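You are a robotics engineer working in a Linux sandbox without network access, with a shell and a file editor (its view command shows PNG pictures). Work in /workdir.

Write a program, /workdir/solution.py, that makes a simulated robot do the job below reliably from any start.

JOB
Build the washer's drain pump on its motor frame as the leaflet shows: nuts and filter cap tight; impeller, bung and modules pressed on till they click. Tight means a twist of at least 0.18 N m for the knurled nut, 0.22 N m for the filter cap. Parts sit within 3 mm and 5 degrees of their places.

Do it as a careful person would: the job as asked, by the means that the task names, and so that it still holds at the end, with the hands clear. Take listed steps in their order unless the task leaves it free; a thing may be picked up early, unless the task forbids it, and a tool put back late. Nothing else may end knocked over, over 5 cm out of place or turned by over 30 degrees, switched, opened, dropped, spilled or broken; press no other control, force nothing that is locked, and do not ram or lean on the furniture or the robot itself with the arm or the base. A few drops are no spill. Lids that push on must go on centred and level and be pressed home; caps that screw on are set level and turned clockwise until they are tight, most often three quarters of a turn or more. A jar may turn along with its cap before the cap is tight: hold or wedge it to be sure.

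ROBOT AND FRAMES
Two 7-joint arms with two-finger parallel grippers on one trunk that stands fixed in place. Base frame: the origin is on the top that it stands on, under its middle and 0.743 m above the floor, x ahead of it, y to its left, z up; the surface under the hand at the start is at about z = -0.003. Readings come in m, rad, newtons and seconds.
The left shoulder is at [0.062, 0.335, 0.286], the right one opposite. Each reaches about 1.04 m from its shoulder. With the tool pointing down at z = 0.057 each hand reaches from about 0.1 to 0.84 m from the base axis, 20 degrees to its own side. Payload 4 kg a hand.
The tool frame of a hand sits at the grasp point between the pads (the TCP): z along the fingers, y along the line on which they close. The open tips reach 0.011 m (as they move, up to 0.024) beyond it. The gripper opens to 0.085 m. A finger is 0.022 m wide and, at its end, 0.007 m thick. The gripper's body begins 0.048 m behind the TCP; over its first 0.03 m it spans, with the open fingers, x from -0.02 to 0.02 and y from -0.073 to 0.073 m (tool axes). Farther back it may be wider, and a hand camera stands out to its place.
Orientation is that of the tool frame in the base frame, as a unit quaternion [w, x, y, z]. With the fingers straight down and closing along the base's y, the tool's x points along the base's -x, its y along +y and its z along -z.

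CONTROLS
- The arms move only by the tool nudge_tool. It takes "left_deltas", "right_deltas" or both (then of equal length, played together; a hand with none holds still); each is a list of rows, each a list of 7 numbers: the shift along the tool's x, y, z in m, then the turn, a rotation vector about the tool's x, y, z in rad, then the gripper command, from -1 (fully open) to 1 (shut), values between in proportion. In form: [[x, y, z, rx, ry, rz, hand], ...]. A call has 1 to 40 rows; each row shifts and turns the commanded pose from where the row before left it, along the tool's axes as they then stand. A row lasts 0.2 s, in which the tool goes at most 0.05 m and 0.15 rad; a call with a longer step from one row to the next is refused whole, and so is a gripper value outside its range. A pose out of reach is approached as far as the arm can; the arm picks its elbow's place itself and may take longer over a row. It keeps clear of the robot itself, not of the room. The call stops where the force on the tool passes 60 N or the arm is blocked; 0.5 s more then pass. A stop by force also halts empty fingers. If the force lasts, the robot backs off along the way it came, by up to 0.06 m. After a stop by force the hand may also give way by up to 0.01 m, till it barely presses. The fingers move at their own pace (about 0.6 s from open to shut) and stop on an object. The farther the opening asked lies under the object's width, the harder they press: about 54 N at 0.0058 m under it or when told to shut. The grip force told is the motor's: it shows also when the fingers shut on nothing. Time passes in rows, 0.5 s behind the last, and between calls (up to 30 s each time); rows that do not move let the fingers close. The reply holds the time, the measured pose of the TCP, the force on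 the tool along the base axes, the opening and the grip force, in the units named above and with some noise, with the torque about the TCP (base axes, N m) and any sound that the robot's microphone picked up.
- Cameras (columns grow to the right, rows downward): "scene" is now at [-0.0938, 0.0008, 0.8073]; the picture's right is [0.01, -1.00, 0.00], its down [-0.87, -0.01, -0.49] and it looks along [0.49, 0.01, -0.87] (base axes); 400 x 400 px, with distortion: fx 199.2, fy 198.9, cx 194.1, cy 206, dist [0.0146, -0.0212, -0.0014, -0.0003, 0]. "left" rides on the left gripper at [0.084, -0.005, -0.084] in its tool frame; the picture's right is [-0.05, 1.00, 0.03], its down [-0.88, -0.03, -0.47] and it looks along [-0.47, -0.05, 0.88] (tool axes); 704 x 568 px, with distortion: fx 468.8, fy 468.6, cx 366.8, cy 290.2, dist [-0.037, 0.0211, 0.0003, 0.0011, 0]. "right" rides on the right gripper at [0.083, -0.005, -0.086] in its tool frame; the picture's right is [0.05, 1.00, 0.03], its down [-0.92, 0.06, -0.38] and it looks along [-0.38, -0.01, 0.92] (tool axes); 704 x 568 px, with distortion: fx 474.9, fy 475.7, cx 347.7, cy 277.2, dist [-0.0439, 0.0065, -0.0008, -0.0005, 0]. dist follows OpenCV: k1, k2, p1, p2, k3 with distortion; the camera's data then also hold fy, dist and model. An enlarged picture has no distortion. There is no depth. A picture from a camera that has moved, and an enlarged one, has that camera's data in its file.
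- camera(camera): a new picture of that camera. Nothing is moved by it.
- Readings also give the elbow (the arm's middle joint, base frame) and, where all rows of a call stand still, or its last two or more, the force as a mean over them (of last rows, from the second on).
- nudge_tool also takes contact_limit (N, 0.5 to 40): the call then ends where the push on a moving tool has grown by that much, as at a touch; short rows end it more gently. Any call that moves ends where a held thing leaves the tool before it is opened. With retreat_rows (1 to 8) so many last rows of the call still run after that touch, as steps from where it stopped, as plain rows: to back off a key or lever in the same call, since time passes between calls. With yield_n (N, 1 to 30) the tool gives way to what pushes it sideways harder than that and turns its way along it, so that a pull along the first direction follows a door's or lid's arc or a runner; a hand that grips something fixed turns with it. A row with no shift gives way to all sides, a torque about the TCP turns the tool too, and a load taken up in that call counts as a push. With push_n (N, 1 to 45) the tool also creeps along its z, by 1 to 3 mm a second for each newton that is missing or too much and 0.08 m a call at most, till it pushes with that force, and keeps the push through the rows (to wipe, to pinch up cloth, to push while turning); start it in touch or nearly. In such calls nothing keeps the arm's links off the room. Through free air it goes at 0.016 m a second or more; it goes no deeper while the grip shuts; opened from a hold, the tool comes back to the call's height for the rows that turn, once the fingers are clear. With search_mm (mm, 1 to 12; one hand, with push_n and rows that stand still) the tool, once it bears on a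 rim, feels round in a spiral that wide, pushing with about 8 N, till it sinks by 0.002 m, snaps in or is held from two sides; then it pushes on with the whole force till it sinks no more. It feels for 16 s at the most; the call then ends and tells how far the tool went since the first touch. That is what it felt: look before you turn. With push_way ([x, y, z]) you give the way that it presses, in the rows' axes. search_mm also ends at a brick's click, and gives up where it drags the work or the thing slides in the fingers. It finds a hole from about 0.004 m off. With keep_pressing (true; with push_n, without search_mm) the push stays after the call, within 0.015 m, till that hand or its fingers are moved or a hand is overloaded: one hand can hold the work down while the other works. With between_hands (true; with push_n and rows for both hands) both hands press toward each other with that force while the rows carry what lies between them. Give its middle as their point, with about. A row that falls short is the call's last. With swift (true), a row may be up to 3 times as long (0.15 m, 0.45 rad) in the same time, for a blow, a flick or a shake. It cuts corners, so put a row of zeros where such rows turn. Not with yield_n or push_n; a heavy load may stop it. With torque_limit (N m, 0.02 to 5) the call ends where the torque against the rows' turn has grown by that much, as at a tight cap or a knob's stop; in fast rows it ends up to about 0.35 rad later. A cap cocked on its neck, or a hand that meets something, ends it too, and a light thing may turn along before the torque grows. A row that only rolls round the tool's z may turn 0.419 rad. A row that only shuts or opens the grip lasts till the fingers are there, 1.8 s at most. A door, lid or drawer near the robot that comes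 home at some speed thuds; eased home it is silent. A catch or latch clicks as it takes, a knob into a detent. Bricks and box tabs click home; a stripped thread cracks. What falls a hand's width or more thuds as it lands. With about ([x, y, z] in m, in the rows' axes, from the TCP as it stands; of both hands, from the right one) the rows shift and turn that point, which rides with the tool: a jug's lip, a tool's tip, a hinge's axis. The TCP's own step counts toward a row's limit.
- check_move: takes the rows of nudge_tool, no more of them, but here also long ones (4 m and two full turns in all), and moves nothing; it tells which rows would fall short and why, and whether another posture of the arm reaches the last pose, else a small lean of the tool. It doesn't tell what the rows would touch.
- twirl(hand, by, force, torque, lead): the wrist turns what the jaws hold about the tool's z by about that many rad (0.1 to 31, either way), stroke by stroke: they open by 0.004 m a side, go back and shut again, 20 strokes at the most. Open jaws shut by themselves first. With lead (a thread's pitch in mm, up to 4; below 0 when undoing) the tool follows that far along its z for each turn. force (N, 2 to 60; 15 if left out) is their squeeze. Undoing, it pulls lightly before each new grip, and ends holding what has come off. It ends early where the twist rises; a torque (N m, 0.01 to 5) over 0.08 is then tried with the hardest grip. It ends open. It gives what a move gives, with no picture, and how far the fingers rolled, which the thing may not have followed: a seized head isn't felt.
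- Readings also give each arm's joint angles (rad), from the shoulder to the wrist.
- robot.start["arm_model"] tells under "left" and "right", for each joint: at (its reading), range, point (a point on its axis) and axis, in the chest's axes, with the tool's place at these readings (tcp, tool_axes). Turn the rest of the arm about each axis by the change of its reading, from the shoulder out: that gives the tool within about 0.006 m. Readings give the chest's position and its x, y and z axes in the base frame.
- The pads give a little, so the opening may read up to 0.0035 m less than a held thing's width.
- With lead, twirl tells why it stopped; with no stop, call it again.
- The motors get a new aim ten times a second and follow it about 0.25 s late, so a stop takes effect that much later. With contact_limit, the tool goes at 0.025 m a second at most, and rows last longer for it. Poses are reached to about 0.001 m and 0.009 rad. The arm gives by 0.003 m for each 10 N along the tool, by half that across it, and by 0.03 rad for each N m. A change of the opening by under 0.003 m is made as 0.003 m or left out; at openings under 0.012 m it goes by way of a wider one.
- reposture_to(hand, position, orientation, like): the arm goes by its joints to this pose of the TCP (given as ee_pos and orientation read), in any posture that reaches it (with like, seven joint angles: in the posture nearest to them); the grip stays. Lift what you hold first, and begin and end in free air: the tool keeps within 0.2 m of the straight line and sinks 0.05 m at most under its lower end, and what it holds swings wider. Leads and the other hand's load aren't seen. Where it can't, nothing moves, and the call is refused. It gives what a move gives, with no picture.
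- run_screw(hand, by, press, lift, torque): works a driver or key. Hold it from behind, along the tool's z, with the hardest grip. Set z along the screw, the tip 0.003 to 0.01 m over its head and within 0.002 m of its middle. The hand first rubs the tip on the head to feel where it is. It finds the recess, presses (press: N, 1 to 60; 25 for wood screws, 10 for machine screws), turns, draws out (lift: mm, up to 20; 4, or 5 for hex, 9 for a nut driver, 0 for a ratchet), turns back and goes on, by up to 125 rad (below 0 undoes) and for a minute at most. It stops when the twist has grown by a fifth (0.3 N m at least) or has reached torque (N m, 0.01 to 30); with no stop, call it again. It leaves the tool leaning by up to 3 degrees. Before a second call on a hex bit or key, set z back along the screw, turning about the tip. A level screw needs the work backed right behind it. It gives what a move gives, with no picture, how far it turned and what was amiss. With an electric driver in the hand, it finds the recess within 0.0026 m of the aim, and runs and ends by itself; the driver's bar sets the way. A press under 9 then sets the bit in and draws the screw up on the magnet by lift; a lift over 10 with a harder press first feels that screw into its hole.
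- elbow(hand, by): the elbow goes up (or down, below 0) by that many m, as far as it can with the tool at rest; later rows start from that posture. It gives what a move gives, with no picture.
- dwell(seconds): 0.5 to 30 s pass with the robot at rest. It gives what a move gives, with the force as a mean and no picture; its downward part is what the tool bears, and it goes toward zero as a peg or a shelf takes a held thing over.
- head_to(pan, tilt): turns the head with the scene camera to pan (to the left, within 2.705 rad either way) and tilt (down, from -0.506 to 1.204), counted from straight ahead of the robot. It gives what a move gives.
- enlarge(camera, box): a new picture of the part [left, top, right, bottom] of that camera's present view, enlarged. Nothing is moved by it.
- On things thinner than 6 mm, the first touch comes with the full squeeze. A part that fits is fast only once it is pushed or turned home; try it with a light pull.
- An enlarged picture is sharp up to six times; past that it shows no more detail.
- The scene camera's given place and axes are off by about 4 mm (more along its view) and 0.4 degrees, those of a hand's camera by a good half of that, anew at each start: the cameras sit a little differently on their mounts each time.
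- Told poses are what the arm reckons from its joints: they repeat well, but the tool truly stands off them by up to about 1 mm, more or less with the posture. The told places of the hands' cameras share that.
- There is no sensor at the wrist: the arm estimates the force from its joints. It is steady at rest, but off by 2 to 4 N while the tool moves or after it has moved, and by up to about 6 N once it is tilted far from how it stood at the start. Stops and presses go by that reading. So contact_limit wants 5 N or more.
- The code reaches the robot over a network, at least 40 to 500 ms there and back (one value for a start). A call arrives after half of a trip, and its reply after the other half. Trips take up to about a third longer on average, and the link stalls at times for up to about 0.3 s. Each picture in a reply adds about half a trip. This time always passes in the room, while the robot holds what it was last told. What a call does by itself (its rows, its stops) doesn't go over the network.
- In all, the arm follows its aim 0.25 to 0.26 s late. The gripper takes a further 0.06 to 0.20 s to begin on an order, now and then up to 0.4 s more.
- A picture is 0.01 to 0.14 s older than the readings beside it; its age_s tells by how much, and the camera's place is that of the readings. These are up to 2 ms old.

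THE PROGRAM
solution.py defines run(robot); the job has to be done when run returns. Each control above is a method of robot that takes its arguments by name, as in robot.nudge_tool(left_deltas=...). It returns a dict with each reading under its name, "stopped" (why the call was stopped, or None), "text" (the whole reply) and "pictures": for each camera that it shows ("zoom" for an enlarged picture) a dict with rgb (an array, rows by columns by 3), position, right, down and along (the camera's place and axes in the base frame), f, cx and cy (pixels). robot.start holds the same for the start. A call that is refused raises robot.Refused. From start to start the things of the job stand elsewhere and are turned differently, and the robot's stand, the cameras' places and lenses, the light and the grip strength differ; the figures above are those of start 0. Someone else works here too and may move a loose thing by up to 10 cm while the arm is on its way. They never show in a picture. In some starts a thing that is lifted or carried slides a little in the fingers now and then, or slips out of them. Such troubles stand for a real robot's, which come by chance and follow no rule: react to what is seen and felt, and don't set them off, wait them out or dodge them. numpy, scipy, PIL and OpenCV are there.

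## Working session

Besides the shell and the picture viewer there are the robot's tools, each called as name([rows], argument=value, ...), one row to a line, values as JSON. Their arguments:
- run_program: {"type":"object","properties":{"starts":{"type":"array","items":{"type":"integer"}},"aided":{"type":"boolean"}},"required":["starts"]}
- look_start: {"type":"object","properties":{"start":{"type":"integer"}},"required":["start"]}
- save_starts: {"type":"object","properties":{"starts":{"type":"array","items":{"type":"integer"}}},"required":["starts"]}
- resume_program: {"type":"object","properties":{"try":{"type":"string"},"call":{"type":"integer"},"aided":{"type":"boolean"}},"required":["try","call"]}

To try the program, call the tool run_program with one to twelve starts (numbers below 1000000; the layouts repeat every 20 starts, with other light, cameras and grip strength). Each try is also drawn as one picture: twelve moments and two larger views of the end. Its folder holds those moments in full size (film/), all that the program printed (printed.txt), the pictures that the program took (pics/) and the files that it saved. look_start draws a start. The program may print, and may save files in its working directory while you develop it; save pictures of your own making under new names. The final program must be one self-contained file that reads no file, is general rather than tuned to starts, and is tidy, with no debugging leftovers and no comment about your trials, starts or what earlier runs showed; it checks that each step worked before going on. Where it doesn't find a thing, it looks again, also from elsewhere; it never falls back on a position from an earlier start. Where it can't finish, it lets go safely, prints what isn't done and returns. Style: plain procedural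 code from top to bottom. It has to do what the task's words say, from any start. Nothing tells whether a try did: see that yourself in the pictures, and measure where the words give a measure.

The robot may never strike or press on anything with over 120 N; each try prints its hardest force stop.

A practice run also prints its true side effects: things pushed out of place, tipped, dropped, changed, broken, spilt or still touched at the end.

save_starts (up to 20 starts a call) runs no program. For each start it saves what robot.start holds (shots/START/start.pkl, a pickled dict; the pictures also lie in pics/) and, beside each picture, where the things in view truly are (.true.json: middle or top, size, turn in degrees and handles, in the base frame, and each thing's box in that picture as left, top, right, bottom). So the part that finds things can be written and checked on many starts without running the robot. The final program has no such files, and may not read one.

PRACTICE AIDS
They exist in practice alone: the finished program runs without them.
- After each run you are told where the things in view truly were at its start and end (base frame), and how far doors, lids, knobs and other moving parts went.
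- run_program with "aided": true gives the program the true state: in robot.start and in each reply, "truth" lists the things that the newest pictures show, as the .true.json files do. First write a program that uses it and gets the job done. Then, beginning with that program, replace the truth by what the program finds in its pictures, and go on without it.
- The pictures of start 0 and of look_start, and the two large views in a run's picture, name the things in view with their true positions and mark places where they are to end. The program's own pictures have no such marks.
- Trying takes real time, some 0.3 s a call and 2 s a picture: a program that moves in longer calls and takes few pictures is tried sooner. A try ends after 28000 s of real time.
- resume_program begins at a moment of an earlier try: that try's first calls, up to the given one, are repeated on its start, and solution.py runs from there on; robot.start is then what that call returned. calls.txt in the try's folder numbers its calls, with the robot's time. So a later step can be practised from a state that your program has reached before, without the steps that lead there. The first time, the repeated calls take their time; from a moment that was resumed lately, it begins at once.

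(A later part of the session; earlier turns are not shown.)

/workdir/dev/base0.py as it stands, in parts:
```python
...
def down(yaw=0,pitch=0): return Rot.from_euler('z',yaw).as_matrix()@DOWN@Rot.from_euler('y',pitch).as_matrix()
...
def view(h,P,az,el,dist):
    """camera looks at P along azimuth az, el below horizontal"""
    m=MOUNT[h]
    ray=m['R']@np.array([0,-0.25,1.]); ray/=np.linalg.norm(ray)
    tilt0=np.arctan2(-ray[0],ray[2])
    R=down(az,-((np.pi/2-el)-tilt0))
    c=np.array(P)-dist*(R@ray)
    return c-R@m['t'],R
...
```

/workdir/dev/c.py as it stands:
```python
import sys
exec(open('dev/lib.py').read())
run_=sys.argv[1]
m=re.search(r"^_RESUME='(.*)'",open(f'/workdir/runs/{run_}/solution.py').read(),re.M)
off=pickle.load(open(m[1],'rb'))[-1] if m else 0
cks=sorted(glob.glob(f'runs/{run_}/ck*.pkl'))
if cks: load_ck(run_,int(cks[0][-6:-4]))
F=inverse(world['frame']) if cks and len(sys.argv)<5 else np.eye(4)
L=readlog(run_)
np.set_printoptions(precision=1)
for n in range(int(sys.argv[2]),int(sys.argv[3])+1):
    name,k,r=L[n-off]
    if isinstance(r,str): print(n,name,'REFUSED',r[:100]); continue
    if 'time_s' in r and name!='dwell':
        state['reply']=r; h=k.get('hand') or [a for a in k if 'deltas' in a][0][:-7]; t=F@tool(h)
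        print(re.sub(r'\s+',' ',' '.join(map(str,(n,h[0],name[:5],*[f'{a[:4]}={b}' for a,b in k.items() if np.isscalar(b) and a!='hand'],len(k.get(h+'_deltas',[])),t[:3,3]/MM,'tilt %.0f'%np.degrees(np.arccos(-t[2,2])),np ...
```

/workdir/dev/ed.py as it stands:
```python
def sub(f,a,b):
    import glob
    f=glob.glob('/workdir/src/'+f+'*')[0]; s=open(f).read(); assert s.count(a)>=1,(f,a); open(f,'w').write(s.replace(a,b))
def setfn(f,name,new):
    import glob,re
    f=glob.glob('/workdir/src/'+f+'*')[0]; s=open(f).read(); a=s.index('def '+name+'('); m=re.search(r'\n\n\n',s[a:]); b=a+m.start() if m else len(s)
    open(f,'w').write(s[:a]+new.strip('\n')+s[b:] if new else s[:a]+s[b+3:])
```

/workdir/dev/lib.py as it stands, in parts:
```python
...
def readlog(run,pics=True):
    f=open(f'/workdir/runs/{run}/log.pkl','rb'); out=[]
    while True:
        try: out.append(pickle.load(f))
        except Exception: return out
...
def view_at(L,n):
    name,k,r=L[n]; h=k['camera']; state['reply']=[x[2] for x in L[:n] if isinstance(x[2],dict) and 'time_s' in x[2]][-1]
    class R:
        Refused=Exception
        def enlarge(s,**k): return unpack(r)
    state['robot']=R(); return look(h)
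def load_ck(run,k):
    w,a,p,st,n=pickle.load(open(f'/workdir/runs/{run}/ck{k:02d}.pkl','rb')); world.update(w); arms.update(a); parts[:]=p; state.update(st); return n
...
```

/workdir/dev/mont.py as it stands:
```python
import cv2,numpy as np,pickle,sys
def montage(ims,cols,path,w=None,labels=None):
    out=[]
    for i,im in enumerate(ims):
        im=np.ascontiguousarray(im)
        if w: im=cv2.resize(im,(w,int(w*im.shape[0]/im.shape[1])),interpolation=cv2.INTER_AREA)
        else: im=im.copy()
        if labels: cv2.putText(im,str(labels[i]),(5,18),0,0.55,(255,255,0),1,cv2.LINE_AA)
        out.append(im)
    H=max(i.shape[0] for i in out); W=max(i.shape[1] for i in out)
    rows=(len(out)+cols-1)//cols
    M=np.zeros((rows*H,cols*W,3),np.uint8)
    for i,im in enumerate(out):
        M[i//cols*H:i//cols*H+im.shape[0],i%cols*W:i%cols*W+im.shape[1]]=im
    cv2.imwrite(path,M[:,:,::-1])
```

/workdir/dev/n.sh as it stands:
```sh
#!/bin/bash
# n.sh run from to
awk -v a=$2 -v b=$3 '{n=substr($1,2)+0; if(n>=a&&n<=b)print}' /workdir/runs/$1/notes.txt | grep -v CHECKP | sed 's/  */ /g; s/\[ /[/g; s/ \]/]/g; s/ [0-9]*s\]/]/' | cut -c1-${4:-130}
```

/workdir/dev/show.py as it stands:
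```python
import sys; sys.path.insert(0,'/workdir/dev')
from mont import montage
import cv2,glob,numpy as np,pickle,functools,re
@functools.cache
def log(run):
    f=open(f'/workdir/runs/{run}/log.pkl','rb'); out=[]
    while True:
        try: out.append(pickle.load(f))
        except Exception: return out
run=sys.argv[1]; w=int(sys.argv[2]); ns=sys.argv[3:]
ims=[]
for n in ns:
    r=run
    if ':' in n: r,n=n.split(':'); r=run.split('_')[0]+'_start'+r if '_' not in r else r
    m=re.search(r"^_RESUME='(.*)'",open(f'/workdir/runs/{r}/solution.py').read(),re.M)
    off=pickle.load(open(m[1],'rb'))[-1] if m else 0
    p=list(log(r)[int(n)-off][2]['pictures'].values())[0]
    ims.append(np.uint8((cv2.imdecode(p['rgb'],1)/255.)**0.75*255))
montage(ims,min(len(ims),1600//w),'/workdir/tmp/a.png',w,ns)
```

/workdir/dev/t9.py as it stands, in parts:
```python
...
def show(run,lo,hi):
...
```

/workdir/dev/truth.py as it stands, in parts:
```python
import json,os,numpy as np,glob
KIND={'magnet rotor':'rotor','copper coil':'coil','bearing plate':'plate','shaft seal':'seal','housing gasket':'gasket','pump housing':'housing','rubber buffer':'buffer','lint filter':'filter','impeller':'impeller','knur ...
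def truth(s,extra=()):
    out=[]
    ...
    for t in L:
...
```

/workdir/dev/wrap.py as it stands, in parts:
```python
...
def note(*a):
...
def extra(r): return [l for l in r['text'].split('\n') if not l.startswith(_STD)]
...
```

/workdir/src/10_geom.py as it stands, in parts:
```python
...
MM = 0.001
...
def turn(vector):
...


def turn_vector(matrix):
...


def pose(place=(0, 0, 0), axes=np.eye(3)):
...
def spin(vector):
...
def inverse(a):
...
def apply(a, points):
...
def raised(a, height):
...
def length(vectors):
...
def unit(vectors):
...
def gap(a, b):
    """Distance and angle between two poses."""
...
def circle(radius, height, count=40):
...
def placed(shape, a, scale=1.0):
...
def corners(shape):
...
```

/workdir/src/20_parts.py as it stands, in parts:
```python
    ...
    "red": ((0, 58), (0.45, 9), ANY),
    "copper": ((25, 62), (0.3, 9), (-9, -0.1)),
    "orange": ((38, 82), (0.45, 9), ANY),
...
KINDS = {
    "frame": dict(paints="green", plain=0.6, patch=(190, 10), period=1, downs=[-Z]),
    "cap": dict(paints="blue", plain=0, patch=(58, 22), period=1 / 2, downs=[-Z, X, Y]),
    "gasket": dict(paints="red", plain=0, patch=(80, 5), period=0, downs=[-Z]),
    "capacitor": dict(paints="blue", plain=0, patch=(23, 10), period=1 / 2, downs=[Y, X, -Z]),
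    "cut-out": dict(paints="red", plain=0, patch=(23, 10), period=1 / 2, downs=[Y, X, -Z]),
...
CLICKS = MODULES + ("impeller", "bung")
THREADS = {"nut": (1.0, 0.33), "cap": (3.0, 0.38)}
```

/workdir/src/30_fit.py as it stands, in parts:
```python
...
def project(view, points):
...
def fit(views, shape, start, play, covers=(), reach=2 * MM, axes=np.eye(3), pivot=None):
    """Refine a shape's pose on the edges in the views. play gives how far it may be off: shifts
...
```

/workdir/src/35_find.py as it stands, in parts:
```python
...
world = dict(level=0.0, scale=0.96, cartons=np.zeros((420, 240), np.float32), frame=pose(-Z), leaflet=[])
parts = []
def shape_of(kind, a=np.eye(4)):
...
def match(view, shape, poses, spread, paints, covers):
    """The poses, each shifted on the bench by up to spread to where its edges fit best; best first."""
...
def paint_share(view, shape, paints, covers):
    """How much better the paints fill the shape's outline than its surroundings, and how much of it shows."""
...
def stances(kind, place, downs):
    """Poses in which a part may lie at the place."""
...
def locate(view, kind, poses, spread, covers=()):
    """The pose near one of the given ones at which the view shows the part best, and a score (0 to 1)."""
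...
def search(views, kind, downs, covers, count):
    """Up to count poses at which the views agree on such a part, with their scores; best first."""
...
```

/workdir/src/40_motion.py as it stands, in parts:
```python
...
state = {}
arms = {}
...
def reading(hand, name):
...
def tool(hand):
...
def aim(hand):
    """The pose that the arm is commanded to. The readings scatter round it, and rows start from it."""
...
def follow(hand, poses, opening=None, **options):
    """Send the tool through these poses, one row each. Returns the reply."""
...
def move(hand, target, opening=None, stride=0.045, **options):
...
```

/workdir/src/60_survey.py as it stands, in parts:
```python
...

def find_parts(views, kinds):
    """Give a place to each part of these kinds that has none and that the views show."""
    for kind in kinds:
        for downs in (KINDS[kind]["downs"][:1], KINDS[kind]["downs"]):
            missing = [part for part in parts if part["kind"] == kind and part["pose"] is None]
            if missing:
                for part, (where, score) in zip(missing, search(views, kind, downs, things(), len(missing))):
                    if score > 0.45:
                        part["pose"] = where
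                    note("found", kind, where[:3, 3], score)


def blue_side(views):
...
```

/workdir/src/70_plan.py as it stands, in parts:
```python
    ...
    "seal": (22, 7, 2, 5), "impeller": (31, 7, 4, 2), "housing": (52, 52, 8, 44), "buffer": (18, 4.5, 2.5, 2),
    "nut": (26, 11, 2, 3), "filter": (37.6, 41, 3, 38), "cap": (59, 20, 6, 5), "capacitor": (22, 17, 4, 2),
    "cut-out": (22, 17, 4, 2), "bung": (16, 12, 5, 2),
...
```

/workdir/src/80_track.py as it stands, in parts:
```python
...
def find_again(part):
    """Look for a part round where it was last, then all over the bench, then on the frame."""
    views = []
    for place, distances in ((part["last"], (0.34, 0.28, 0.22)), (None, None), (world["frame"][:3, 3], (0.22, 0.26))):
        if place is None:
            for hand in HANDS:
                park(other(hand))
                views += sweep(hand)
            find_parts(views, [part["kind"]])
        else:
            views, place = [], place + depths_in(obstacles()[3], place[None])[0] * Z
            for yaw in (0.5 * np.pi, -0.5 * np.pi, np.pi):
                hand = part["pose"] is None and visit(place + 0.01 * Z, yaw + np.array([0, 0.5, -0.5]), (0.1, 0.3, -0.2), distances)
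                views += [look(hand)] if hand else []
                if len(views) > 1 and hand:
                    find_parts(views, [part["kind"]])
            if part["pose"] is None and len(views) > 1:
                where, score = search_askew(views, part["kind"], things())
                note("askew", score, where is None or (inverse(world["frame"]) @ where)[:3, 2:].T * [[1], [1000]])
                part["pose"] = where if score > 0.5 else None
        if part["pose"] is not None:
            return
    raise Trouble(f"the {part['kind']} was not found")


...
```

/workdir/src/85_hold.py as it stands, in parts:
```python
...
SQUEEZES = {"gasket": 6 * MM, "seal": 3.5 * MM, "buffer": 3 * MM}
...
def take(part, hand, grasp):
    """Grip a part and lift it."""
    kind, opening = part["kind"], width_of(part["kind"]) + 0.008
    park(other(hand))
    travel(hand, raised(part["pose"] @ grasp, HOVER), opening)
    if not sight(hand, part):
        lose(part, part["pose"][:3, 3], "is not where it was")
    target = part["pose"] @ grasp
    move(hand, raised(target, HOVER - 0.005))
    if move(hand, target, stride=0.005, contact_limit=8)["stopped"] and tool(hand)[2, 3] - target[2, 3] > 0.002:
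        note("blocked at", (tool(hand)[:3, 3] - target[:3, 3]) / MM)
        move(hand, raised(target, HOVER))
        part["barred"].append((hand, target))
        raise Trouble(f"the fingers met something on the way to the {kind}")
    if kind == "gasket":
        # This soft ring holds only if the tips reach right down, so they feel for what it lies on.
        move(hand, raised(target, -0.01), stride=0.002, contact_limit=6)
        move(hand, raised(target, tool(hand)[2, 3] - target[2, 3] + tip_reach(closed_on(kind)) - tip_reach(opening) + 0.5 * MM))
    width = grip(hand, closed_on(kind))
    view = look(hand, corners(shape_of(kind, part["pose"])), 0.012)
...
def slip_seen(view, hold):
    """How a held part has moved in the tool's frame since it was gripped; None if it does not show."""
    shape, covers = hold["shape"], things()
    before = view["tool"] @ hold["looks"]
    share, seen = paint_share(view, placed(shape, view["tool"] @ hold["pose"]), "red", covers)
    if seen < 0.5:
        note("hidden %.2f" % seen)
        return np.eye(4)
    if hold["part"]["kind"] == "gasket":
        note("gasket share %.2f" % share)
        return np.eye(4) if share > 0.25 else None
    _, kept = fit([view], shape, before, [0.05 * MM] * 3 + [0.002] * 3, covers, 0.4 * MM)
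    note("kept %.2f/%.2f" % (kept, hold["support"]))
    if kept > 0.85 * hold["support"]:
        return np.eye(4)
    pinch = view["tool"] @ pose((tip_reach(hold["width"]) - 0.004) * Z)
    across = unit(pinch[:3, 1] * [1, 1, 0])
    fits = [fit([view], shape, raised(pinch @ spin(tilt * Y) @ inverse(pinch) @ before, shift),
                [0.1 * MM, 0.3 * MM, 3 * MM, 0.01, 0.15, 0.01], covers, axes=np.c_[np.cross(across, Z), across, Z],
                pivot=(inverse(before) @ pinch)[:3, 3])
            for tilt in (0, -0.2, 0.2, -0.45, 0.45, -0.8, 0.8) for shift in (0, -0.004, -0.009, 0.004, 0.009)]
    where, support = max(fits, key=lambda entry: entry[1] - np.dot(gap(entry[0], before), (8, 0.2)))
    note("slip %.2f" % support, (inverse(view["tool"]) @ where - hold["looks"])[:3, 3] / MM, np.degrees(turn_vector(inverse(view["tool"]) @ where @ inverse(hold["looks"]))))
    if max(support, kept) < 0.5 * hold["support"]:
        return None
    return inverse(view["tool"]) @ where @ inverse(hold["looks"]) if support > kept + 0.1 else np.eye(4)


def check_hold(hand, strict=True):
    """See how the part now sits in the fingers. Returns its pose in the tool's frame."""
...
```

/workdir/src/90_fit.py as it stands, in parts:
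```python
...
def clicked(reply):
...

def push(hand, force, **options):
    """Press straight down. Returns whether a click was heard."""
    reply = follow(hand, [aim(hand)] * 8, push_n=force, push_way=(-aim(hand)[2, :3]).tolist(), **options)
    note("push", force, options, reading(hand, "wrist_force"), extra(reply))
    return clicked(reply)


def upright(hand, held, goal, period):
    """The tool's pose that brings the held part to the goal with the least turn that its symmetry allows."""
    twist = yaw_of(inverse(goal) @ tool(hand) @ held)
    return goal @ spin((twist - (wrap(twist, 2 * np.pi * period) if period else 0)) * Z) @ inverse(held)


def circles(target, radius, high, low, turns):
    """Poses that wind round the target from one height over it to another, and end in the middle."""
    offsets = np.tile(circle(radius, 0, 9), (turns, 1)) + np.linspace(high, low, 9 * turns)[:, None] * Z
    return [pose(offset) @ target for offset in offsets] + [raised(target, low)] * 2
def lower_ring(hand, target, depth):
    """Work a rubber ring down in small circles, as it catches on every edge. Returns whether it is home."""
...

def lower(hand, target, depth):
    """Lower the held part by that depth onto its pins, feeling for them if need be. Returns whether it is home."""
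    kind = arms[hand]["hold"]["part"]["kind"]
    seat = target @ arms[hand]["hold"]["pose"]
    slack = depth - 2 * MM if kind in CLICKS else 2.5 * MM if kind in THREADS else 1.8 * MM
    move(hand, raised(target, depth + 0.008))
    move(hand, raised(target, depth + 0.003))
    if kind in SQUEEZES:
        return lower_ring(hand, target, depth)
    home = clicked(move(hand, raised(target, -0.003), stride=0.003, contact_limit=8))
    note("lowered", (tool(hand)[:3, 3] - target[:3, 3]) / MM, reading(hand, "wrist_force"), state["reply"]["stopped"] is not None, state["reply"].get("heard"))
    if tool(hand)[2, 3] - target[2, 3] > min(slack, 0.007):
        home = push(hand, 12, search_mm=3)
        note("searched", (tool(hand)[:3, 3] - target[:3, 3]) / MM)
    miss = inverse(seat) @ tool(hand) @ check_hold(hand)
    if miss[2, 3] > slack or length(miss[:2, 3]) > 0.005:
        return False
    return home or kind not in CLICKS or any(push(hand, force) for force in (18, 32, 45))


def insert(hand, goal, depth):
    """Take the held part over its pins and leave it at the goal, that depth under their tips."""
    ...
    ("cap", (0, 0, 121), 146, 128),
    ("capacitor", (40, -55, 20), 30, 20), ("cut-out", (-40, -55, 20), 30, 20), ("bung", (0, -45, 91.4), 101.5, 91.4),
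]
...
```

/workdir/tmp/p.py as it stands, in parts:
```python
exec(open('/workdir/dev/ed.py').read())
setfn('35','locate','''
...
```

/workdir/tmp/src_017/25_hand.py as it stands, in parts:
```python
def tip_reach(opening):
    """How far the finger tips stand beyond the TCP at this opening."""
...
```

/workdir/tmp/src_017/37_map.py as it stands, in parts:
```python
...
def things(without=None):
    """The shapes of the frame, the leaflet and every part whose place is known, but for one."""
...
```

```bash
cd /workdir && cat > dev/t19.py <<'E'
exec(open('/workdir/dev/lib.py').read())
for run,k,kind,g,n in [('030_start48',15,'cut-out',750,757),('024_start40',15,'cut-out',632,639),('030_start43',15,'cut-out',660,667),('030_start43',15,'cut-out',638,640),('030_start54',15,'cut-out',763,765),('030_start59',15,'cut-out',635,653),('030_start53',1,'coil',126,133),('030_start48',13,'cap',588,595),('030_start43',12,'filter',469,471),('030_start43',0,'rotor',93,100)]:
    L=readlog(run); load_ck(run,k); part=parts[k]
    v=view_at(L,g); h=v['hand']; width=float(reading(h,'grip_width'))
    place=apply(v['tool'],0.018*Z); place[2]=world['level']+0.007
    if kind=='cut-out': where,sc=locate(v,kind,stances(kind,place,[Y]),0.008,things(part))
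    else: where,sc=locate(v,kind,[part['pose']],0.005,things(part))
    shape=shape_of(kind)
    looks,support=fit([v],shape,where,[MM]*3+[0.02]*3,things(part),0.6*MM); part['pose']=None
    hold=dict(part=part,shape=shape,width=width,support=support,looks=inverse(v['tool'])@looks,pose=inverse(v['tool'])@where)
    v2=view_at(L,n); print(run,kind,n,'%.2f'%sc,'tilt %.0f'%np.degrees(np.arccos(-v2['tool'][2,2])),end=' '); s=slip_seen(v2,hold)
E
python dev/t19.py 2>&1 | paste - - | sed 's/  */ /g'
python - <<'E'
exec(open('dev/ed.py').read())
sub('85','''    across = unit(pinch[:3, 1] * [1, 1, 0])
    fits = [fit([view], shape, raised(pinch @ spin(tilt * Y) @ inverse(pinch) @ before, shift),
                [0.1 * MM, 0.3 * MM, 3 * MM, 0.01, 0.15, 0.01], covers, axes=np.c_[np.cross(across, Z), across, Z],
                pivot=(inverse(before) @ pinch)[:3, 3])
            for tilt in (0, -0.2, 0.2, -0.45, 0.45, -0.8, 0.8) for shift in (0, -0.004, -0.009, 0.004, 0.009)]
''','''    slides = [way * shift for way in (-Z, pinch[2, :3])[:1 + (pinch[2, 2] > -0.95)] for shift in (-0.003, -0.008, 0.004, 0.009)]
    fits = [fit([view], shape, pinch @ pose(slide, turn(tilt * Y)) @ inverse(pinch) @ before,
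                [(0.3 + 3 * abs(pinch[2, 0])) * MM, 0.3 * MM, 3 * MM, 0.01, 0.1, 0.01], covers,
                axes=pinch[:3, :3], pivot=(inverse(before) @ pinch)[:3, 3])
            for tilt in (0, -0.2, 0.2, -0.45, 0.45, -0.8, 0.8) for slide in [0 * Z] + slides]
''')
E
echo; python dev/t19.py 2>&1 | paste - - | sed 's/  */ /g'
```

```text
030_start48 cut-out 757 0.93 tilt 50 kept 0.52/0.96	slip 0.91 [-0.573 0.266 2.619] [-0.029 12.605 0.081]
024_start40 cut-out 639 0.96 tilt 0 kept 0.54/0.95	slip 0.98 [0.006 0.046 1.47 ] [ 0.479 2.238 -0.408]
030_start43 cut-out 667 0.92 tilt 40 kept 0.55/0.85	slip 0.84 [0.5 0.11 0.563] [ 0.089 -0.137 -0.019]
030_start43 cut-out 640 0.91 tilt 30 kept 0.68/0.93	slip 0.95 [-0.241 -0.056 -0.661] [ 0.123 1.753 -0.136]
030_start54 cut-out 765 0.77 tilt 30 kept 0.56/0.87	slip 0.84 [-0.216 -0.004 -0.538] [-0.027 1.458 -0.088]
030_start59 cut-out 653 0.86 tilt 57 kept 0.68/0.90	slip 0.92 [-0.382 -0.078 -0.283] [-0.157 -0.064 0.21 ]
030_start53 coil 133 0.80 tilt 0 kept 0.48/0.94	slip 0.94 [0.113 0.061 3.267] [-0.284 0.672 0.094]
030_start48 cap 595 0.73 tilt 0 kept 0.31/0.72	slip 0.70 [-0.507 0.148 3.602] [-0.379 -1.73 0.174]
030_start43 filter 471 0.76 tilt 0 kept 0.75/0.90	slip 0.74 [-0.011 0.022 -0.005] [-0.034 -0.007 -0.094]
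030_start43 rotor 100 0.85 tilt 0 kept 0.55/0.93	slip 0.92 [0.004 0.042 1.777] [-0.166 0.035 -0.039]

030_start48 cut-out 757 0.93 tilt 50 kept 0.52/0.96	slip 0.93 [-1.74 0.053 2.035] [ 0.069 -0.761 -0.031]
024_start40 cut-out 639 0.96 tilt 0 kept 0.54/0.95	slip 0.99 [-0.032 0.041 1.56 ] [ 0.495 2.487 -0.364]
030_start43 cut-out 667 0.92 tilt 40 kept 0.55/0.85	slip 0.90 [ 0.253 -0.053 1.916] [ 0.364 -7.762 0.161]
030_start43 cut-out 640 0.91 tilt 30 kept 0.68/0.93	slip 0.94 [-0.824 0.051 0.673] [ 0.09 0.73 -0.095]
030_start54 cut-out 765 0.77 tilt 30 kept 0.56/0.87	slip 0.97 [-2.37 -0.35 3.277] [ 0.054 -0.853 -0.274]
030_start59 cut-out 653 0.86 tilt 57 kept 0.68/0.90	slip 0.94 [-1.529 -0.185 2.402] [-0.265 11.092 0.44 ]
030_start53 coil 133 0.80 tilt 0 kept 0.48/0.94	slip 0.94 [0.125 0.063 3.252] [-0.286 0.671 0.092]
030_start48 cap 595 0.73 tilt 0 kept 0.31/0.72	slip 0.70 [-0.497 0.15 3.594] [-0.378 -1.721 0.135]
030_start43 filter 471 0.76 tilt 0 kept 0.75/0.90	slip 0.75 [-0.037 -0.004 0.021] [ 0.005 -0.018 -0.076]
030_start43 rotor 100 0.85 tilt 0 kept 0.55/0.93	slip 0.92 [0.004 0.043 1.784] [-0.166 0.061 0.002]
```

```bash
cd /workdir && python - <<'E'
exec(open('dev/ed.py').read())
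setfn('85','slip_seen','''
def outline_gap(view, shape, a, b):
    """How far apart the outlines lie that a shape has in the view at two poses."""
    first, second = ((project(view, apply(where, corners(shape))) @ circle(1, 0)[:, :2].T).max(0) for where in (a, b))
    return np.abs(first - second).max() * gap(view["eye"], a)[0] / view["f"]


def slip_seen(view, hold):
    """How a held part has moved in the tool's frame since it was gripped; None if it does not show."""
    shape, covers = hold["shape"], things()
    before = view["tool"] @ hold["looks"]
    share, seen = paint_share(view, placed(shape, view["tool"] @ hold["pose"]), "red", covers)
    if seen < 0.5:
        note("hidden %.2f" % seen)
        return np.eye(4)
    if hold["part"]["kind"] == "gasket":
        note("gasket share %.2f" % share)
        return np.eye(4) if share > 0.25 else None
    _, kept = fit([view], shape, before, [0.05 * MM] * 3 + [0.002] * 3, covers, 0.4 * MM)
    note("kept %.2f/%.2f" % (kept, hold["support"]))
    if kept > 0.85 * hold["support"]:
        return np.eye(4)
    pinch = view["tool"] @ pose((tip_reach(hold["width"]) - 0.004) * Z)
    across, best = unit(pinch[:3, 1] * [1, 1, 0]), []
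    for tilts, play in (([0], 0.002), ([0, -0.2, 0.2, -0.45, 0.45, -0.8, 0.8], 0.15)):
        fits = [fit([view], shape, raised(pinch @ spin(tilt * Y) @ inverse(pinch) @ before, shift),
                    [0.1 * MM, 0.3 * MM, 3 * MM, play / 15, play, play / 15], covers,
                    axes=np.c_[np.cross(across, Z), across, Z], pivot=(inverse(before) @ pinch)[:3, 3])
                for tilt in tilts for shift in (0, -0.004, -0.009, 0.004, 0.009)]
        best.append(max(fits, key=lambda entry: entry[1] - np.dot(gap(entry[0], before), (8, 0.2))))
    (slid, _), (swung, support) = best
    note("slip %.2f %.2f" % (best[0][1], support), (slid - before)[:3, 3] / MM, np.degrees(turn_vector(inverse(view["tool"]) @ swung @ inverse(hold["looks"]))), "gap %.2f" % (outline_gap(view, shape, slid, swung) / MM))
    if max(support, kept) < 0.5 * hold["support"]:
        return None
    # Light and shade shift the edges a little, which must not pass for a swing.
    where = swung if outline_gap(view, shape, slid, swung) > 0.7 * MM else slid
    return inverse(view["tool"]) @ where @ inverse(hold["looks"]) if support > kept + 0.1 else np.eye(4)
''')
E
python dev/t19.py 2>&1 | paste - - | sed 's/  */ /g'
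```

```text
030_start48 cut-out 757 0.93 tilt 50 kept 0.52/0.96	slip 0.72 0.91 [-0.032 0.362 -0.193] [-0.029 12.605 0.081] gap 0.51
024_start40 cut-out 639 0.96 tilt 0 kept 0.54/0.95	slip 0.95 0.98 [-0.028 0.012 -1.112] [ 0.479 2.238 -0.408] gap 0.22
030_start43 cut-out 667 0.92 tilt 40 kept 0.55/0.85	slip 0.83 0.84 [ 0.005 0.115 -0.746] [ 0.089 -0.137 -0.019] gap 0.02
030_start43 cut-out 640 0.91 tilt 30 kept 0.68/0.93	slip 0.79 0.95 [0.044 0.006 0.433] [ 0.123 1.753 -0.136] gap 0.37
030_start54 cut-out 765 0.77 tilt 30 kept 0.56/0.87	slip 0.56 0.84 [-0.004 -0.008 -0.004] [-0.027 1.458 -0.088] gap 0.38
030_start59 cut-out 653 0.86 tilt 57 kept 0.68/0.90	slip 0.93 0.92 [-0.019 -0.007 0.478] [-0.157 -0.064 0.21 ] gap 0.06
030_start53 coil 133 0.80 tilt 0 kept 0.48/0.94	slip 0.94 0.94 [ 0.006 0.049 -3.202] [-0.284 0.672 0.094] gap 0.12
030_start48 cap 595 0.73 tilt 0 kept 0.31/0.72	slip 0.61 0.70 [ 0.071 -0.075 -3.029] [-0.379 -1.73 0.174] gap 0.86
030_start43 filter 471 0.76 tilt 0 kept 0.75/0.90	slip 0.75 0.74 [-0.014 -0.004 -0.001] [-0.034 -0.007 -0.094] gap 0.02
030_start43 rotor 100 0.85 tilt 0 kept 0.55/0.93	slip 0.91 0.92 [ 0.056 0.013 -1.763] [-0.166 0.035 -0.039] gap 0.10
```

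```bash
cd /workdir && cat > dev/stat.py <<'E'
import re,sys,os,numpy as np,collections
np.set_printoptions(precision=1,suppress=True,linewidth=200)
D=collections.defaultdict(lambda: collections.defaultdict(list))
for run in sorted(os.listdir('/workdir/runs')):
    if not re.match(sys.argv[1],run): continue
    for ln in open(f'/workdir/runs/{run}/notes.txt'):
        m=re.match(r'\[(\d+) \d+s\] (\S+) ?(.*)',ln)
        if not m: continue
        w,rest=m[2],m[3]
        if w=='==': kind=rest.split()[1]
        if w=='pic' and rest.startswith('seat'): w='seat'
        if w in('lowered','searched','end','seat','pressed'):
            v=np.array(re.search(r'\[(.*?)\]',rest)[1].split(),float); D[kind][w].append(v[2])
for k,d in D.items():
    print(k,' | '.join(f"{w} n{len(v)} {np.percentile(v,[0,25,50,75,100])}" for w,v in d.items()).replace('  ',' '))
E
python dev/stat.py '030_start(4[378]|5[034589])'; grep -h -E "pressed" runs/030_*/notes.txt | sed 's/  */ /g' | cut -c1-70
```

```text
rotor lowered n9 [-1.2 -0.1 0.2 1.4 15.4] | end n9 [-1.2 -0.8 -0.1 0.2 1.4] | seat n10 [-1.2 -0.7 -0.2 -0.1 1.4] | searched n2 [-1. -1. -0.9 -0.9 -0.8]
coil lowered n18 [-1.3 -0.2 0.  0.5 26.5] | searched n3 [-1.3 -0.8 -0.2 1.  2.1] | end n18 [-1.3 -0.2 -0.1 0.1 2.1] | seat n18 [-1.6 -0.6 0.  0.5 1.8]
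plate lowered n9 [-0.4 -0.1 0.3 1.2 21.6] | end n9 [-0.4 -0.1 0.  0.3 1.2] | seat n9 [-1.6 -0.9 0.  0.7 1.6] | searched n2 [-0. -0. -0. 0. 0.]
gasket end n9 [-0.  0.5 1.1 1.6 1.9] | seat n9 [-2.6 -1.1 -0.1 1.  1.7]
seal lowered n9 [2.4 3.8 4.6 5.6 6.7] | end n9 [2.4 3.8 4.6 5.6 6.7] | pressed n10 [-0.8 -0.5 -0.2 0.9 1. ] | seat n12 [-2.3 0.4 1.2 2.5 4.8]
impeller lowered n12 [ 0.8 1.7 7.8 8.4 10.2] | end n9 [-0.6 -0.1 0.  0.  1.2] | seat n9 [-0.6 -0.1 0.  1.2 1.5] | searched n7 [1. 1.2 1.5 8.2 8.5]
housing lowered n9 [-0.8 -0.6 -0.1 0.1 0.4] | end n9 [-0.8 -0.6 -0.1 0.1 0.4] | seat n11 [-1.6 -0.8 -0.6 0.  0.5]
buffer lowered n18 [-0.7 -0.4 -0.1 0.3 0.8] | end n18 [-0.7 -0.4 -0.1 0.3 0.8] | seat n18 [-1.4 -0.6 -0.3 0.4 1.7]
nut lowered n18 [-0.6 0.  0.4 1.8 8.1] | end n18 [-1.4 -0.1 0.2 0.7 2.4] | seat n18 [-0.4 0.  0.3 0.5 1.5] | searched n3 [-1.4 -1. -0.7 -0.1 0.5]
filter lowered n9 [0.1 0.2 0.3 0.7 1. ] | end n9 [0.1 0.2 0.3 0.7 1. ] | seat n12 [-3. -1. -0.8 0.8 3.5]
cap lowered n23 [ 0.  1.9 3.  3.8 10.2] | end n9 [0. 0.9 1.7 2. 4.2] | seat n9 [-1.1 -0.6 0.8 1.7 2.4] | searched n16 [1.9 2.7 3.1 3.7 4.2]
capacitor lowered n9 [3.8 4.4 5.5 5.9 8.7] | end n9 [-1.3 -0.6 -0.5 -0.2 0.1] | seat n11 [-2.1 -0.4 -0.2 -0.1 0.1] | searched n1 [3.2 3.2 3.2 3.2 3.2]
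cut-out lowered n16 [5. 5.8 7.3 8.2 9.6] | searched n9 [-1.8 -0.5 2.4 4.8 5.3] | end n9 [-1.7 -0.8 -0.3 0.1 0.6] | seat n12 [-2.5 -2. -0.4 0.2 1.2]
bung lowered n12 [6. 7.3 8.4 8.9 9.7] | end n9 [-3.2 -0.1 0.6 0.9 2.2] | seat n9 [0.3 1.4 1.8 2. 2.3] | searched n9 [5. 6.1 6.9 7.6 8.2]
[249 471s] pressed [0.9 3.32 0.87] [-1.7 -0.2 16.5] None
[285 511s] pressed [ 2.98 -0.72 1. ] [ 0.9 1.9 14.2] None
[277 544s] pressed [ 0.28 -0.27 -0.33] [-5.8 0.6 16.3] None
[253 460s] pressed [ 0.68 -0.39 -0.76] [-2.2 2.8 14.9] None
[275 541s] pressed [ 2.28 -0.66 0.89] [-0.7 -0.9 15.4] None
[273 532s] pressed [ 0.37 -0.71 -0.79] [-5.5 0.9 15.9] None
[286 479s] pressed [ 0.87 0.77 -0.08] [-2.6 -2.4 15.7] None
[301 577s] pressed [ 0.62 0.21 -0.27] [-4.4 -1.8 15.7] None
[323 510s] pressed [ 0.56 -0.27 -0.44] [-5.2 0.1 14.8] None
[257 398s] pressed [ 3.12 -3.95 1.03] [-1.8 -3.4 17.4] None
[258 409s] pressed [ 0.52 0.25 -0.47] [-1.1 -2.1 19.2] None
```

```bash
cd /workdir && dev/n.sh 030_start56 505 530 110; dev/n.sh 030_start56 114 215 110 | grep -v -E "frame|kept"; dev/n.sh 030_start48 176 205 110; dev/n.sh 030_start58 205 275 100; dev/n.sh 030_start59 340 356
```

```text
[509] sight filter right 0.81 [1.32 0.69 -0.02] [0.06 -0.01 -3.98]
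[513] gripped 26.9 of 36.4, 1 N, 0.50 [0.77 1.91 -6.12] [-1.98 1.22 0.34]
[515] !!!! TROUBLE the filter is not between the fingers
[515] == plan filter right 0.04 lean -10 
[518] sight filter right 0.82 [-0.81 -0.17 -0.02] [0.04 -0.03 6.38]
[522] gripped 36.0 of 36.4, 55 N, 0.67 [-0.1 -0.84 -1.11] [0.49 -0.57 -0.04]
[524] kept 0.85/0.88
[529] kept 0.91/0.88
[530] frame 0.84 [0.17 0.34 -0.13]
[118] sight coil right 0.87 [1.04 -0.7 -0.03] [-0.12 0.12 0.36]
[122] gripped 17.6 of 27.1, 0 N, 0.18 [-0.38 -0.44 -0.42] [-0.07 0.07 0.02]
[124] !!!! TROUBLE the coil is not between the fingers
[124] == plan coil right 0.16 lean -10 
[129] sight coil right 0.11 [-0.65 -13.99 0.] [-0. -0. -3.54]
[129] !!!! TROUBLE the coil is not where it was
[138] found coil [0.1 -0.05 -0.01] 0.7956994082053221
[138] == plan coil right 0.27 lean -20 
[140] untwist left [1.35 -1.1 1.05 1.48 0.64 2.05 1.42]
[141] now [-1.07 0.29 0.02 1.46 -0.18 1.75 2.67]
[145] sight coil right 0.94 [1.26 -0.28 -0.03] [-0.06 0.05 -0.25]
[149] gripped 25.9 of 27.1, 48 N, 0.93 [0.1 0.14 -0.46] [-0.14 0.31 0.61]
[160] lowered [0.39 0.61 0.66] [-3.9 -0.6 7.3] False None
[161] hidden 0.23
[161] end [0.39 0.61 0.66]
[166] pic seat coil 0.90 [-0.52 0.07 0.13] 0.61
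[166] == plan coil left 0.19 lean -0 
[173] sight coil left 0.97 [-0.31 -0.87 0.01] [0.01 0.03 -0.06]
[177] gripped 25.9 of 27.1, 55 N, 0.92 [-0.44 0.35 -0.18] [0.14 0.72 -0.03]
[182] !!!! TROUBLE stopped in row 10 (left hand): the held thing left the tool; the commanded pose is now the 
[183] slip 0.32 [-2.65 -0.21 0.18] [-0.1 -14.31 0.15]
[185] !!!! TROUBLE the coil slipped out of the fingers
[191] found coil [0.37 0.42 -0.01] 0.6829127310957337
[191] == plan coil left 0.11 lean 0 
[195] sight coil left 0.97 [0.19 -0.49 -0.01] [-0.12 0.01 -0.59]
[199] gripped 25.9 of 27.1, 44 N, 0.97 [0.63 0.15 0.1] [-0.1 0.05 -0.02]
[210] lowered [0.53 0.21 -0.14] [1. 1.3 1.3] True None
[211] hidden 0.44
[211] end [0.53 0.21 -0.14]
[215] pic seat coil 0.95 [0.08 0.01 0.75] 0.40
[215] == plan plate left 0.00 lean -0 
[178] sight plate left 0.89 [1.2 -0.68 -2.29] [1. 0.4 -0.01]
[182] gripped 28.1 of 37.4, 0 N, 0.05 [0.35 -0.4 0.05] [-1.22 -0.6 0.23]
[184] !!!! TROUBLE the plate is not between the fingers
[184] == plan plate left 0.00 lean -10 
[187] sight plate left 0.03 [5.47 12.57 2.77] [2.14 -0.39 -1.96]
[187] !!!! TROUBLE the plate is not where it was
[193] found plate [0.45 0.22 -0.] 0.8124338713435061
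[193] == plan plate left 0.00 lean 3 
[197] sight plate left 0.86 [-0.22 -0.73 -1.17] [-0.51 0.36 -0.08]
[201] gripped 37.7 of 37.4, 42 N, 0.82 [0.06 0.24 0.09] [0.2 -0.09 0.22]
[203] kept 0.80/0.83
[207] sight gasket left 0.99 [0.45 -1.64 -0.03] [-0. -0.01 -0.13]
[213] gripped 46.0 of 51.9, 0 N, 0.70 [-0.04 -0.59 -1.76] [1.24 0.07 0.01]
[215] gasket share 0.04
[215] !!!! TROUBLE the gasket has swung round in the fingers
[216] gasket share 0.13
[221] gasket share 0.04
[225] == plan gasket right 0.10 lean 0 
[231] sight gasket right 0.97 [-0.61 1.83 -0.01] [-0.06 0.02 0.51]
[237] gripped 46.4 of 51.9, 1 N, 0.57 [0.07 0.09 -1.85] [-0.21 0.43 -0.01]
[239] gasket share 0.05
[239] !!!! TROUBLE the gasket has swung round in the fingers
[240] gasket share 0.20
[245] gasket share 0.06
[249] == plan gasket right 0.10 lean 0 
[254] sight gasket right 0.11 [8.29 1.2 0.] [-0.01 -0.01 2.14]
[254] !!!! TROUBLE the gasket is not where it was
[263] found gasket [0.19 0.12 -0.01] 0.9918591711268402
[263] == plan gasket right 0.10 lean 0 
[269] sight gasket right 0.98 [0.86 0.15 -0.04] [0.01 -0.06 -0.86]
[275] gripped 46.4 of 51.9, 1 N, 0.37 [0.56 -0.2 -1.47] [-0.49 0.44 -0.03]
[340] frame 0.72 [0.82 -0.87 0.31]
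[343] tip [0.36 -0.32 -2.71] [-3.2 0.1 6.6]
[344] kept 0.64/0.95
[344] slip 0.99 [-1.32 0.03 -0.27] [-0.41 -10.5 -0.04]
[346] kept 0.99/0.95
[347] frame 0.75 [0.71 -1.03 0.33]
[350] tip [0.88 -0.77 -4.35] [-0.6 -1.4 5.4]
[351] kept 0.44/0.95
[351] slip 0.99 [-2.03 -0.04 -2.02] [-0.11 -19.15 0.15]
[353] kept 0.97/0.95
[354] frame 0.67 [0.55 -0.4 0.28]
[354] !!!! TROUBLE the buffer has turned in the fingers
[355] kept 0.98/0.95
```

```bash
cd /workdir && python dev/c.py 030_start56 506 513 200; python dev/c.py 030_start58 208 214 | cut -c1-90; for s in 43 47 48 50 53 54 55 56 58 59; do awk '/CHECKPOINT 4/,/CHECKPOINT 5/' runs/030_start$s/notes.txt | grep -E "gripped|share" | sed 's/  */ /g; s/\[ /[/g; s/ \]/]/g; s/ [0-9]*s\]/]/; s/.*gasket share//' | tr '\n' ' ' | cut -c1-330; echo; done; python dev/show.py 030_start58 400 213 215 237 239 254 275 277 282 2>&1 | tail -1
```

```text
507 r nudge 18 [ 472.6 -221.6 183.9] tilt 10 [-3.5 0.2 2.4] w44.5 
508 r nudge 4 [ 473.1 -221.5 115.4] tilt 10 [-2.8 1.1 1.8] w44.5 
510 r nudge 2 [ 475.4 -221.1 110.2] tilt 10 [-2.8 1.2 1.7] w44.5 
511 r nudge cont=8 13 [ 474.5 -221.2 55.9] tilt 10 [-3.5 0.8 2. ] w44.5 
512 r nudge 1 [ 477.2 -219.6 61. ] tilt 10 [-0.8 1.3 10.2] w26.9 
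208 l nudge 2 [-152.6 40.5 77.6] tilt 0 [-0.3 -2.4 -1.7] w60.4 
209 l nudge cont=8 13 [-152.5 41. 22. ] tilt 0 [-2.3 0.1 -0.9] w60.4 
210 l nudge cont=6 7 [-152.1 41.3 19.1] tilt 0 [-2.6 -2.1 -0.8] w60.4 stopped in row 5 (le
211 l nudge 2 [-152.7 40.2 22.5] tilt 0 [-1.2 -1.9 -3. ] w60.4 
212 l nudge 1 [-153.2 40.5 24.1] tilt 0 [-2.3 -0.6 2. ] w46.0 
214 l nudge 7 [-152.9 40.4 63.1] tilt 1 [-1.6 -0.2 -1. ] w46.0 
[201] gripped 46.5 of 51.8, 2 N, 0.60 [0.45 0.09 -1.88] [0.53 -0.1 -0.01]  0.76  0.76 

[236] gripped 46.4 of 52.1, 0 N, 0.59 [-0.18 -0.25 0.12] [0.87 0.29 -0.01]  0.86  0.86 

[228] gripped 48.5 of 54.0, 0 N, 0.66 [-0.03 0.35 0.16] [0.38 0.76 0.01]  0.85  0.85 

[204] gripped 49.3 of 55.2, 0 N, 0.56 [0.36 -0.03 -0.77] [-0.86 0.01 -0.02]  0.95  0.95 

[205] gripped 48.3 of 53.6, 1 N, 0.71 [0.63 -0.58 -1.75] [0.02 -0.53 -0.06]  0.81  0.80 

[227] gripped 48.4 of 53.6, 0 N, 0.72 [-0.22 0.95 0.51] [0.94 1.36 -0.14]  0.89  0.84 

[239] gripped 49.0 of 55.2, 1 N, 0.69 [0.6 -1.06 -2.03] [0.64 -1. 0.02]  0.91  0.90 

[251] gripped 48.3 of 54.2, 0 N, 0.70 [-0.14 0.28 0.91] [-0.17 0.84 -0.05]  0.93  0.92 

[213] gripped 46.0 of 51.9, 0 N, 0.70 [-0.04 -0.59 -1.76] [1.24 0.07 0.01]  0.04  0.13  0.04 [237] gripped 46.4 of 51.9, 1 N, 0.57 [0.07 0.09 -1.85] [-0.21 0.43 -0.01]  0.05  0.20  0.06 [275] gripped 46.4 of 51.9, 1 N, 0.37 [0.56 -0.2 -1.47] [-0.49 0.44 -0.03]  0.91  0.89 

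[209] gripped 46.8 of 52.6, 2 N, 0.58 [0.2 0.26 -2.88] [1.63 0.61 -0.01]  0.91  0.91 
```

View /workdir/tmp/a.png

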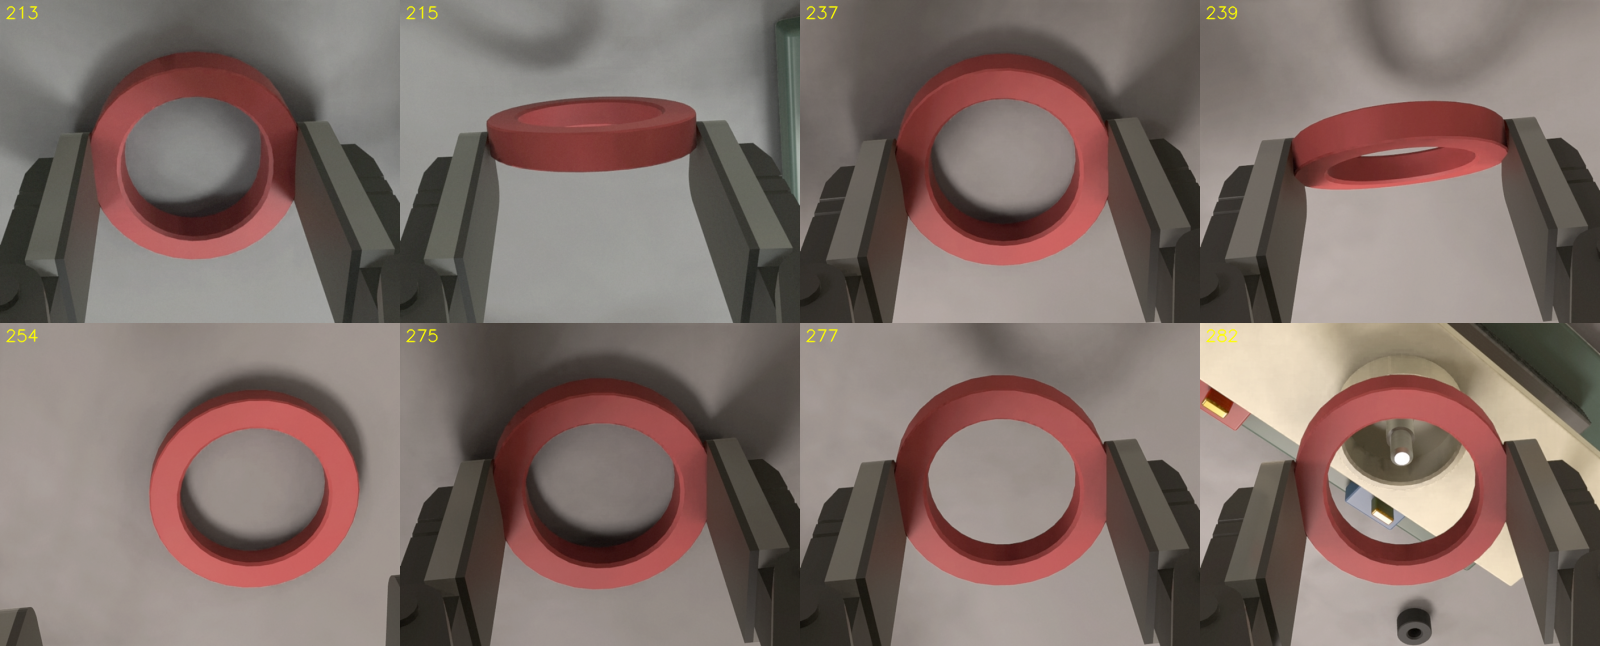

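```bash
cd /workdir && python - <<'E'
exec(open('dev/ed.py').read())
sub('70','"filter": (37.6, 41, 3, 38)','"filter": (37.6, 40, 4, 36)')
sub('90','("bung", (0, -45, 91.4), 101.5, 91.4)','("bung", (0, -45, 92.5), 101.5, 92.5)')
sub('20','"copper": ((25, 62)','"copper": ((10, 62)')
setfn('90','push','''
def push(hand, force, **options):
    """Press straight down. Returns the reply."""
    reply = follow(hand, [aim(hand)] * 8, push_n=force, push_way=(-aim(hand)[2, :3]).tolist(), **options)
    note("push", force, options, reading(hand, "wrist_force"), extra(reply))
    return reply


def click_home(hand):
    """Press harder and harder. Returns whether a click was heard."""
    for force in (14, 24, 34, 45):
        reply = push(hand, force)
        if clicked(reply) or reply["stopped"]:
            break
    return clicked(reply)
''')
setfn('90','lower','''
def lower(hand, target, depth):
    """Lower the held part by that depth onto its pins, feeling for them if need be. Returns whether it is home."""
    kind, held = arms[hand]["hold"]["part"]["kind"], arms[hand]["hold"]["pose"]
    slack = depth - 0.7 * MM if kind in CLICKS else (2.5 + 1.4 * THREADS[kind][0]) * MM if kind in THREADS else 1.8 * MM
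    move(hand, raised(target, depth + 0.008))
    move(hand, raised(target, depth + 0.003))
    if kind in SQUEEZES:
        return lower_ring(hand, target, depth)
    home = clicked(move(hand, raised(target, -0.003), stride=0.003, contact_limit=8))
    note("lowered", (tool(hand)[:3, 3] - target[:3, 3]) / MM, reading(hand, "wrist_force"), state["reply"]["stopped"] is not None, state["reply"].get("heard"))
    if tool(hand)[2, 3] - target[2, 3] > min(slack, 0.0065):
        home = clicked(push(hand, 12, search_mm=3))
        note("searched", (tool(hand)[:3, 3] - target[:3, 3]) / MM, "tilt %.1f" % np.degrees(gap(tool(hand), target)[1]), ((tool(hand) - target) @ held)[:3, 3] / MM)
        # Feeling round leaves the tool leaning, so it is set straight about the part's foot.
        home = clicked(move(hand, pose(((tool(hand) - target) @ held)[:3, 3]) @ target)) or home
    miss = inverse(target @ held) @ tool(hand) @ check_hold(hand)
    if miss[2, 3] > slack or length(miss[:2, 3]) > 0.005:
        return False
    return home or kind not in CLICKS or click_home(hand)
''')
sub('85','''    if move(hand, target, stride=0.005, contact_limit=8)["stopped"] and tool(hand)[2, 3] - target[2, 3] > 0.002:
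''','''    move(hand, target, stride=0.005, contact_limit=8)
    if tool(hand)[2, 3] - target[2, 3] > 0.0025:
''')
setfn('60','find_parts','''
def find_parts(views, kinds):
    """Give a place to each part of these kinds that has none and that the views show."""
    for kind in kinds:
        for downs, enough in ((KINDS[kind]["downs"][:1], 0.75), (KINDS[kind]["downs"], 0.45)):
            missing = [part for part in parts if part["kind"] == kind and part["pose"] is None]
            if missing:
                for part, (where, score) in zip(missing, search(views, kind, downs, things(), len(missing))):
                    if score > enough:
                        part["pose"] = where
                    note("found", kind, where[:3, 3], "%.2f" % score, "up %.1f" % where[2, 2])
''')
E
grep -h "found" runs/030_*/notes.txt | awk '{n=substr($1,2)+0; if(n<100){k=$4; s[k]=s[k] sprintf(" %.2f",$NF)}} END{for(k in s) print k, s[k]}'; grep -h -E "CHECKPOINT 0" runs/030_*/notes.txt | tr '\n' ' '; grep -h "sight" runs/030_*/notes.txt | awk '{k=$4; s[k]=s[k] sprintf(" %d",100*$6)} END{for(k in s) print k, s[k]}' | cut -c1-200
```

```text
rotor  0.90 0.89 0.81 0.91 0.79 0.90 0.92 0.90 0.74 0.90 0.84 0.88
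bung  0.72 0.96 0.74 0.95 0.87 0.99 0.99 0.98 0.74 0.99 0.99 0.97
cap  0.81 0.78 0.81 0.88 0.84 0.83 0.80 0.79 0.80 0.89 0.75 0.83
buffer  0.99 0.99 0.98 0.87 0.99 0.98 0.88 0.86 0.99 0.99 0.99 0.99 0.99 0.99 0.99 0.99 0.99 0.99 0.99 0.99 0.99 0.99 0.98 0.97
nut  0.63 0.60 0.59 0.52 0.58 0.54 0.67 0.52 0.68 0.66 0.74 0.65 0.65 0.65 0.65 0.65 0.60 0.51 0.76 0.65 0.59 0.57 0.81 0.63
capacitor  0.87 0.91 0.93 0.83 0.95 0.89 0.91 0.86 0.76 0.94 0.87 0.95
plate  0.81 0.93 0.89 0.83 0.95 0.94 0.87 0.89 0.94 0.92 0.81 0.93
gasket  0.99 1.00 1.00 0.99 1.00 0.99 0.99 0.99 0.99 0.99 0.99 0.99
cut-out  0.91 0.97 0.79 0.95 0.84 0.92 0.94 0.96 0.87 0.85 0.92 0.94
filter  0.88 0.96 0.95 0.85 0.82 0.88 0.98 0.98 0.84 0.88 0.88 0.87
seal  0.99 0.99 0.99 0.99 0.84 0.98 0.99 0.99 0.87 0.93 0.92 0.96
coil  0.89 0.87 0.92 0.86 0.89 0.84 0.94 0.88 0.91 0.87 0.86 0.81 0.87 0.82 0.88 0.82 0.82 0.78 0.96 0.90 0.92 0.71 0.92 0.79
impeller  0.74 0.91 0.85 0.86 0.89 0.81 0.93 0.86 0.73 0.92 0.87 0.93
housing  0.58 0.57 0.72 0.58 0.60 0.63 0.60 0.75 0.59 0.65 0.55 0.65
[85 146s] CHECKPOINT 0 [90 132s] CHECKPOINT 0 [90 161s] CHECKPOINT 0 [90 148s] CHECKPOINT 0 [91 152s] CHECKPOINT 0 [91 172s] CHECKPOINT 0 [91 160s] CHECKPOINT 0 [92 131s] CHECKPOINT 0 [86 148s] CHECKPOINT 0 [91 141s] CHECKPOINT 0 [91 135s] CHECKPOINT 0 [90 127s] CHECKPOINT 0 bung  78 82 99 87 93 96 99 88 85 79
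rotor  93 91 87 94 90 91 92 87 76 94 91 92
cap  64 90 84 87 79 89 54 55 57 51 66 65 68 19 67 69 88 84 81
capacitor  96 94 95 94 94 95 95 96 97 97 97 97 97 96 98 98 98 96 97 96 97 97 97 96 96 68 90 96 94 97 96 97 95 94 96 97 96 95 96 82
nut  98 97 99 98 96 98 97 97 96 98 96 93 98 98 77 96 98 97 78 97
buffer  99 99 98 98 96 88 99 99 98 98 98 98 99 97 98 98 98 96 98 74 75 98
gasket  90 99 90 97 99 99 52 95 77 99 99 97 11 98 63
plate  89 87 89 3 86 81 83 84 84 10 85 82 86 87
cut-out  88 89 95 97 96 94 98 99 89 99 99 99 99 99 99 98 96 98 99 98 97 98 98 69 89 71 93 97 90 99 99 97 98 98 98 99 98 98 99
filter  93 94 92 90 95 96 87 81 82 81 87
seal  92 98 86 98 92 98 98 98 98 97 98
impeller  98 96 92 77 97 97 97 98 96 98 97 86
coil  93 96 97 95 97 97 96 96 97 36 37 44 45 96 95 73 97 98 97 87 11 94 97 97 96 47 46 48 62 62 98 96 97 98
housing  51 54 62 63 57 62 55 61 56 70 46
```

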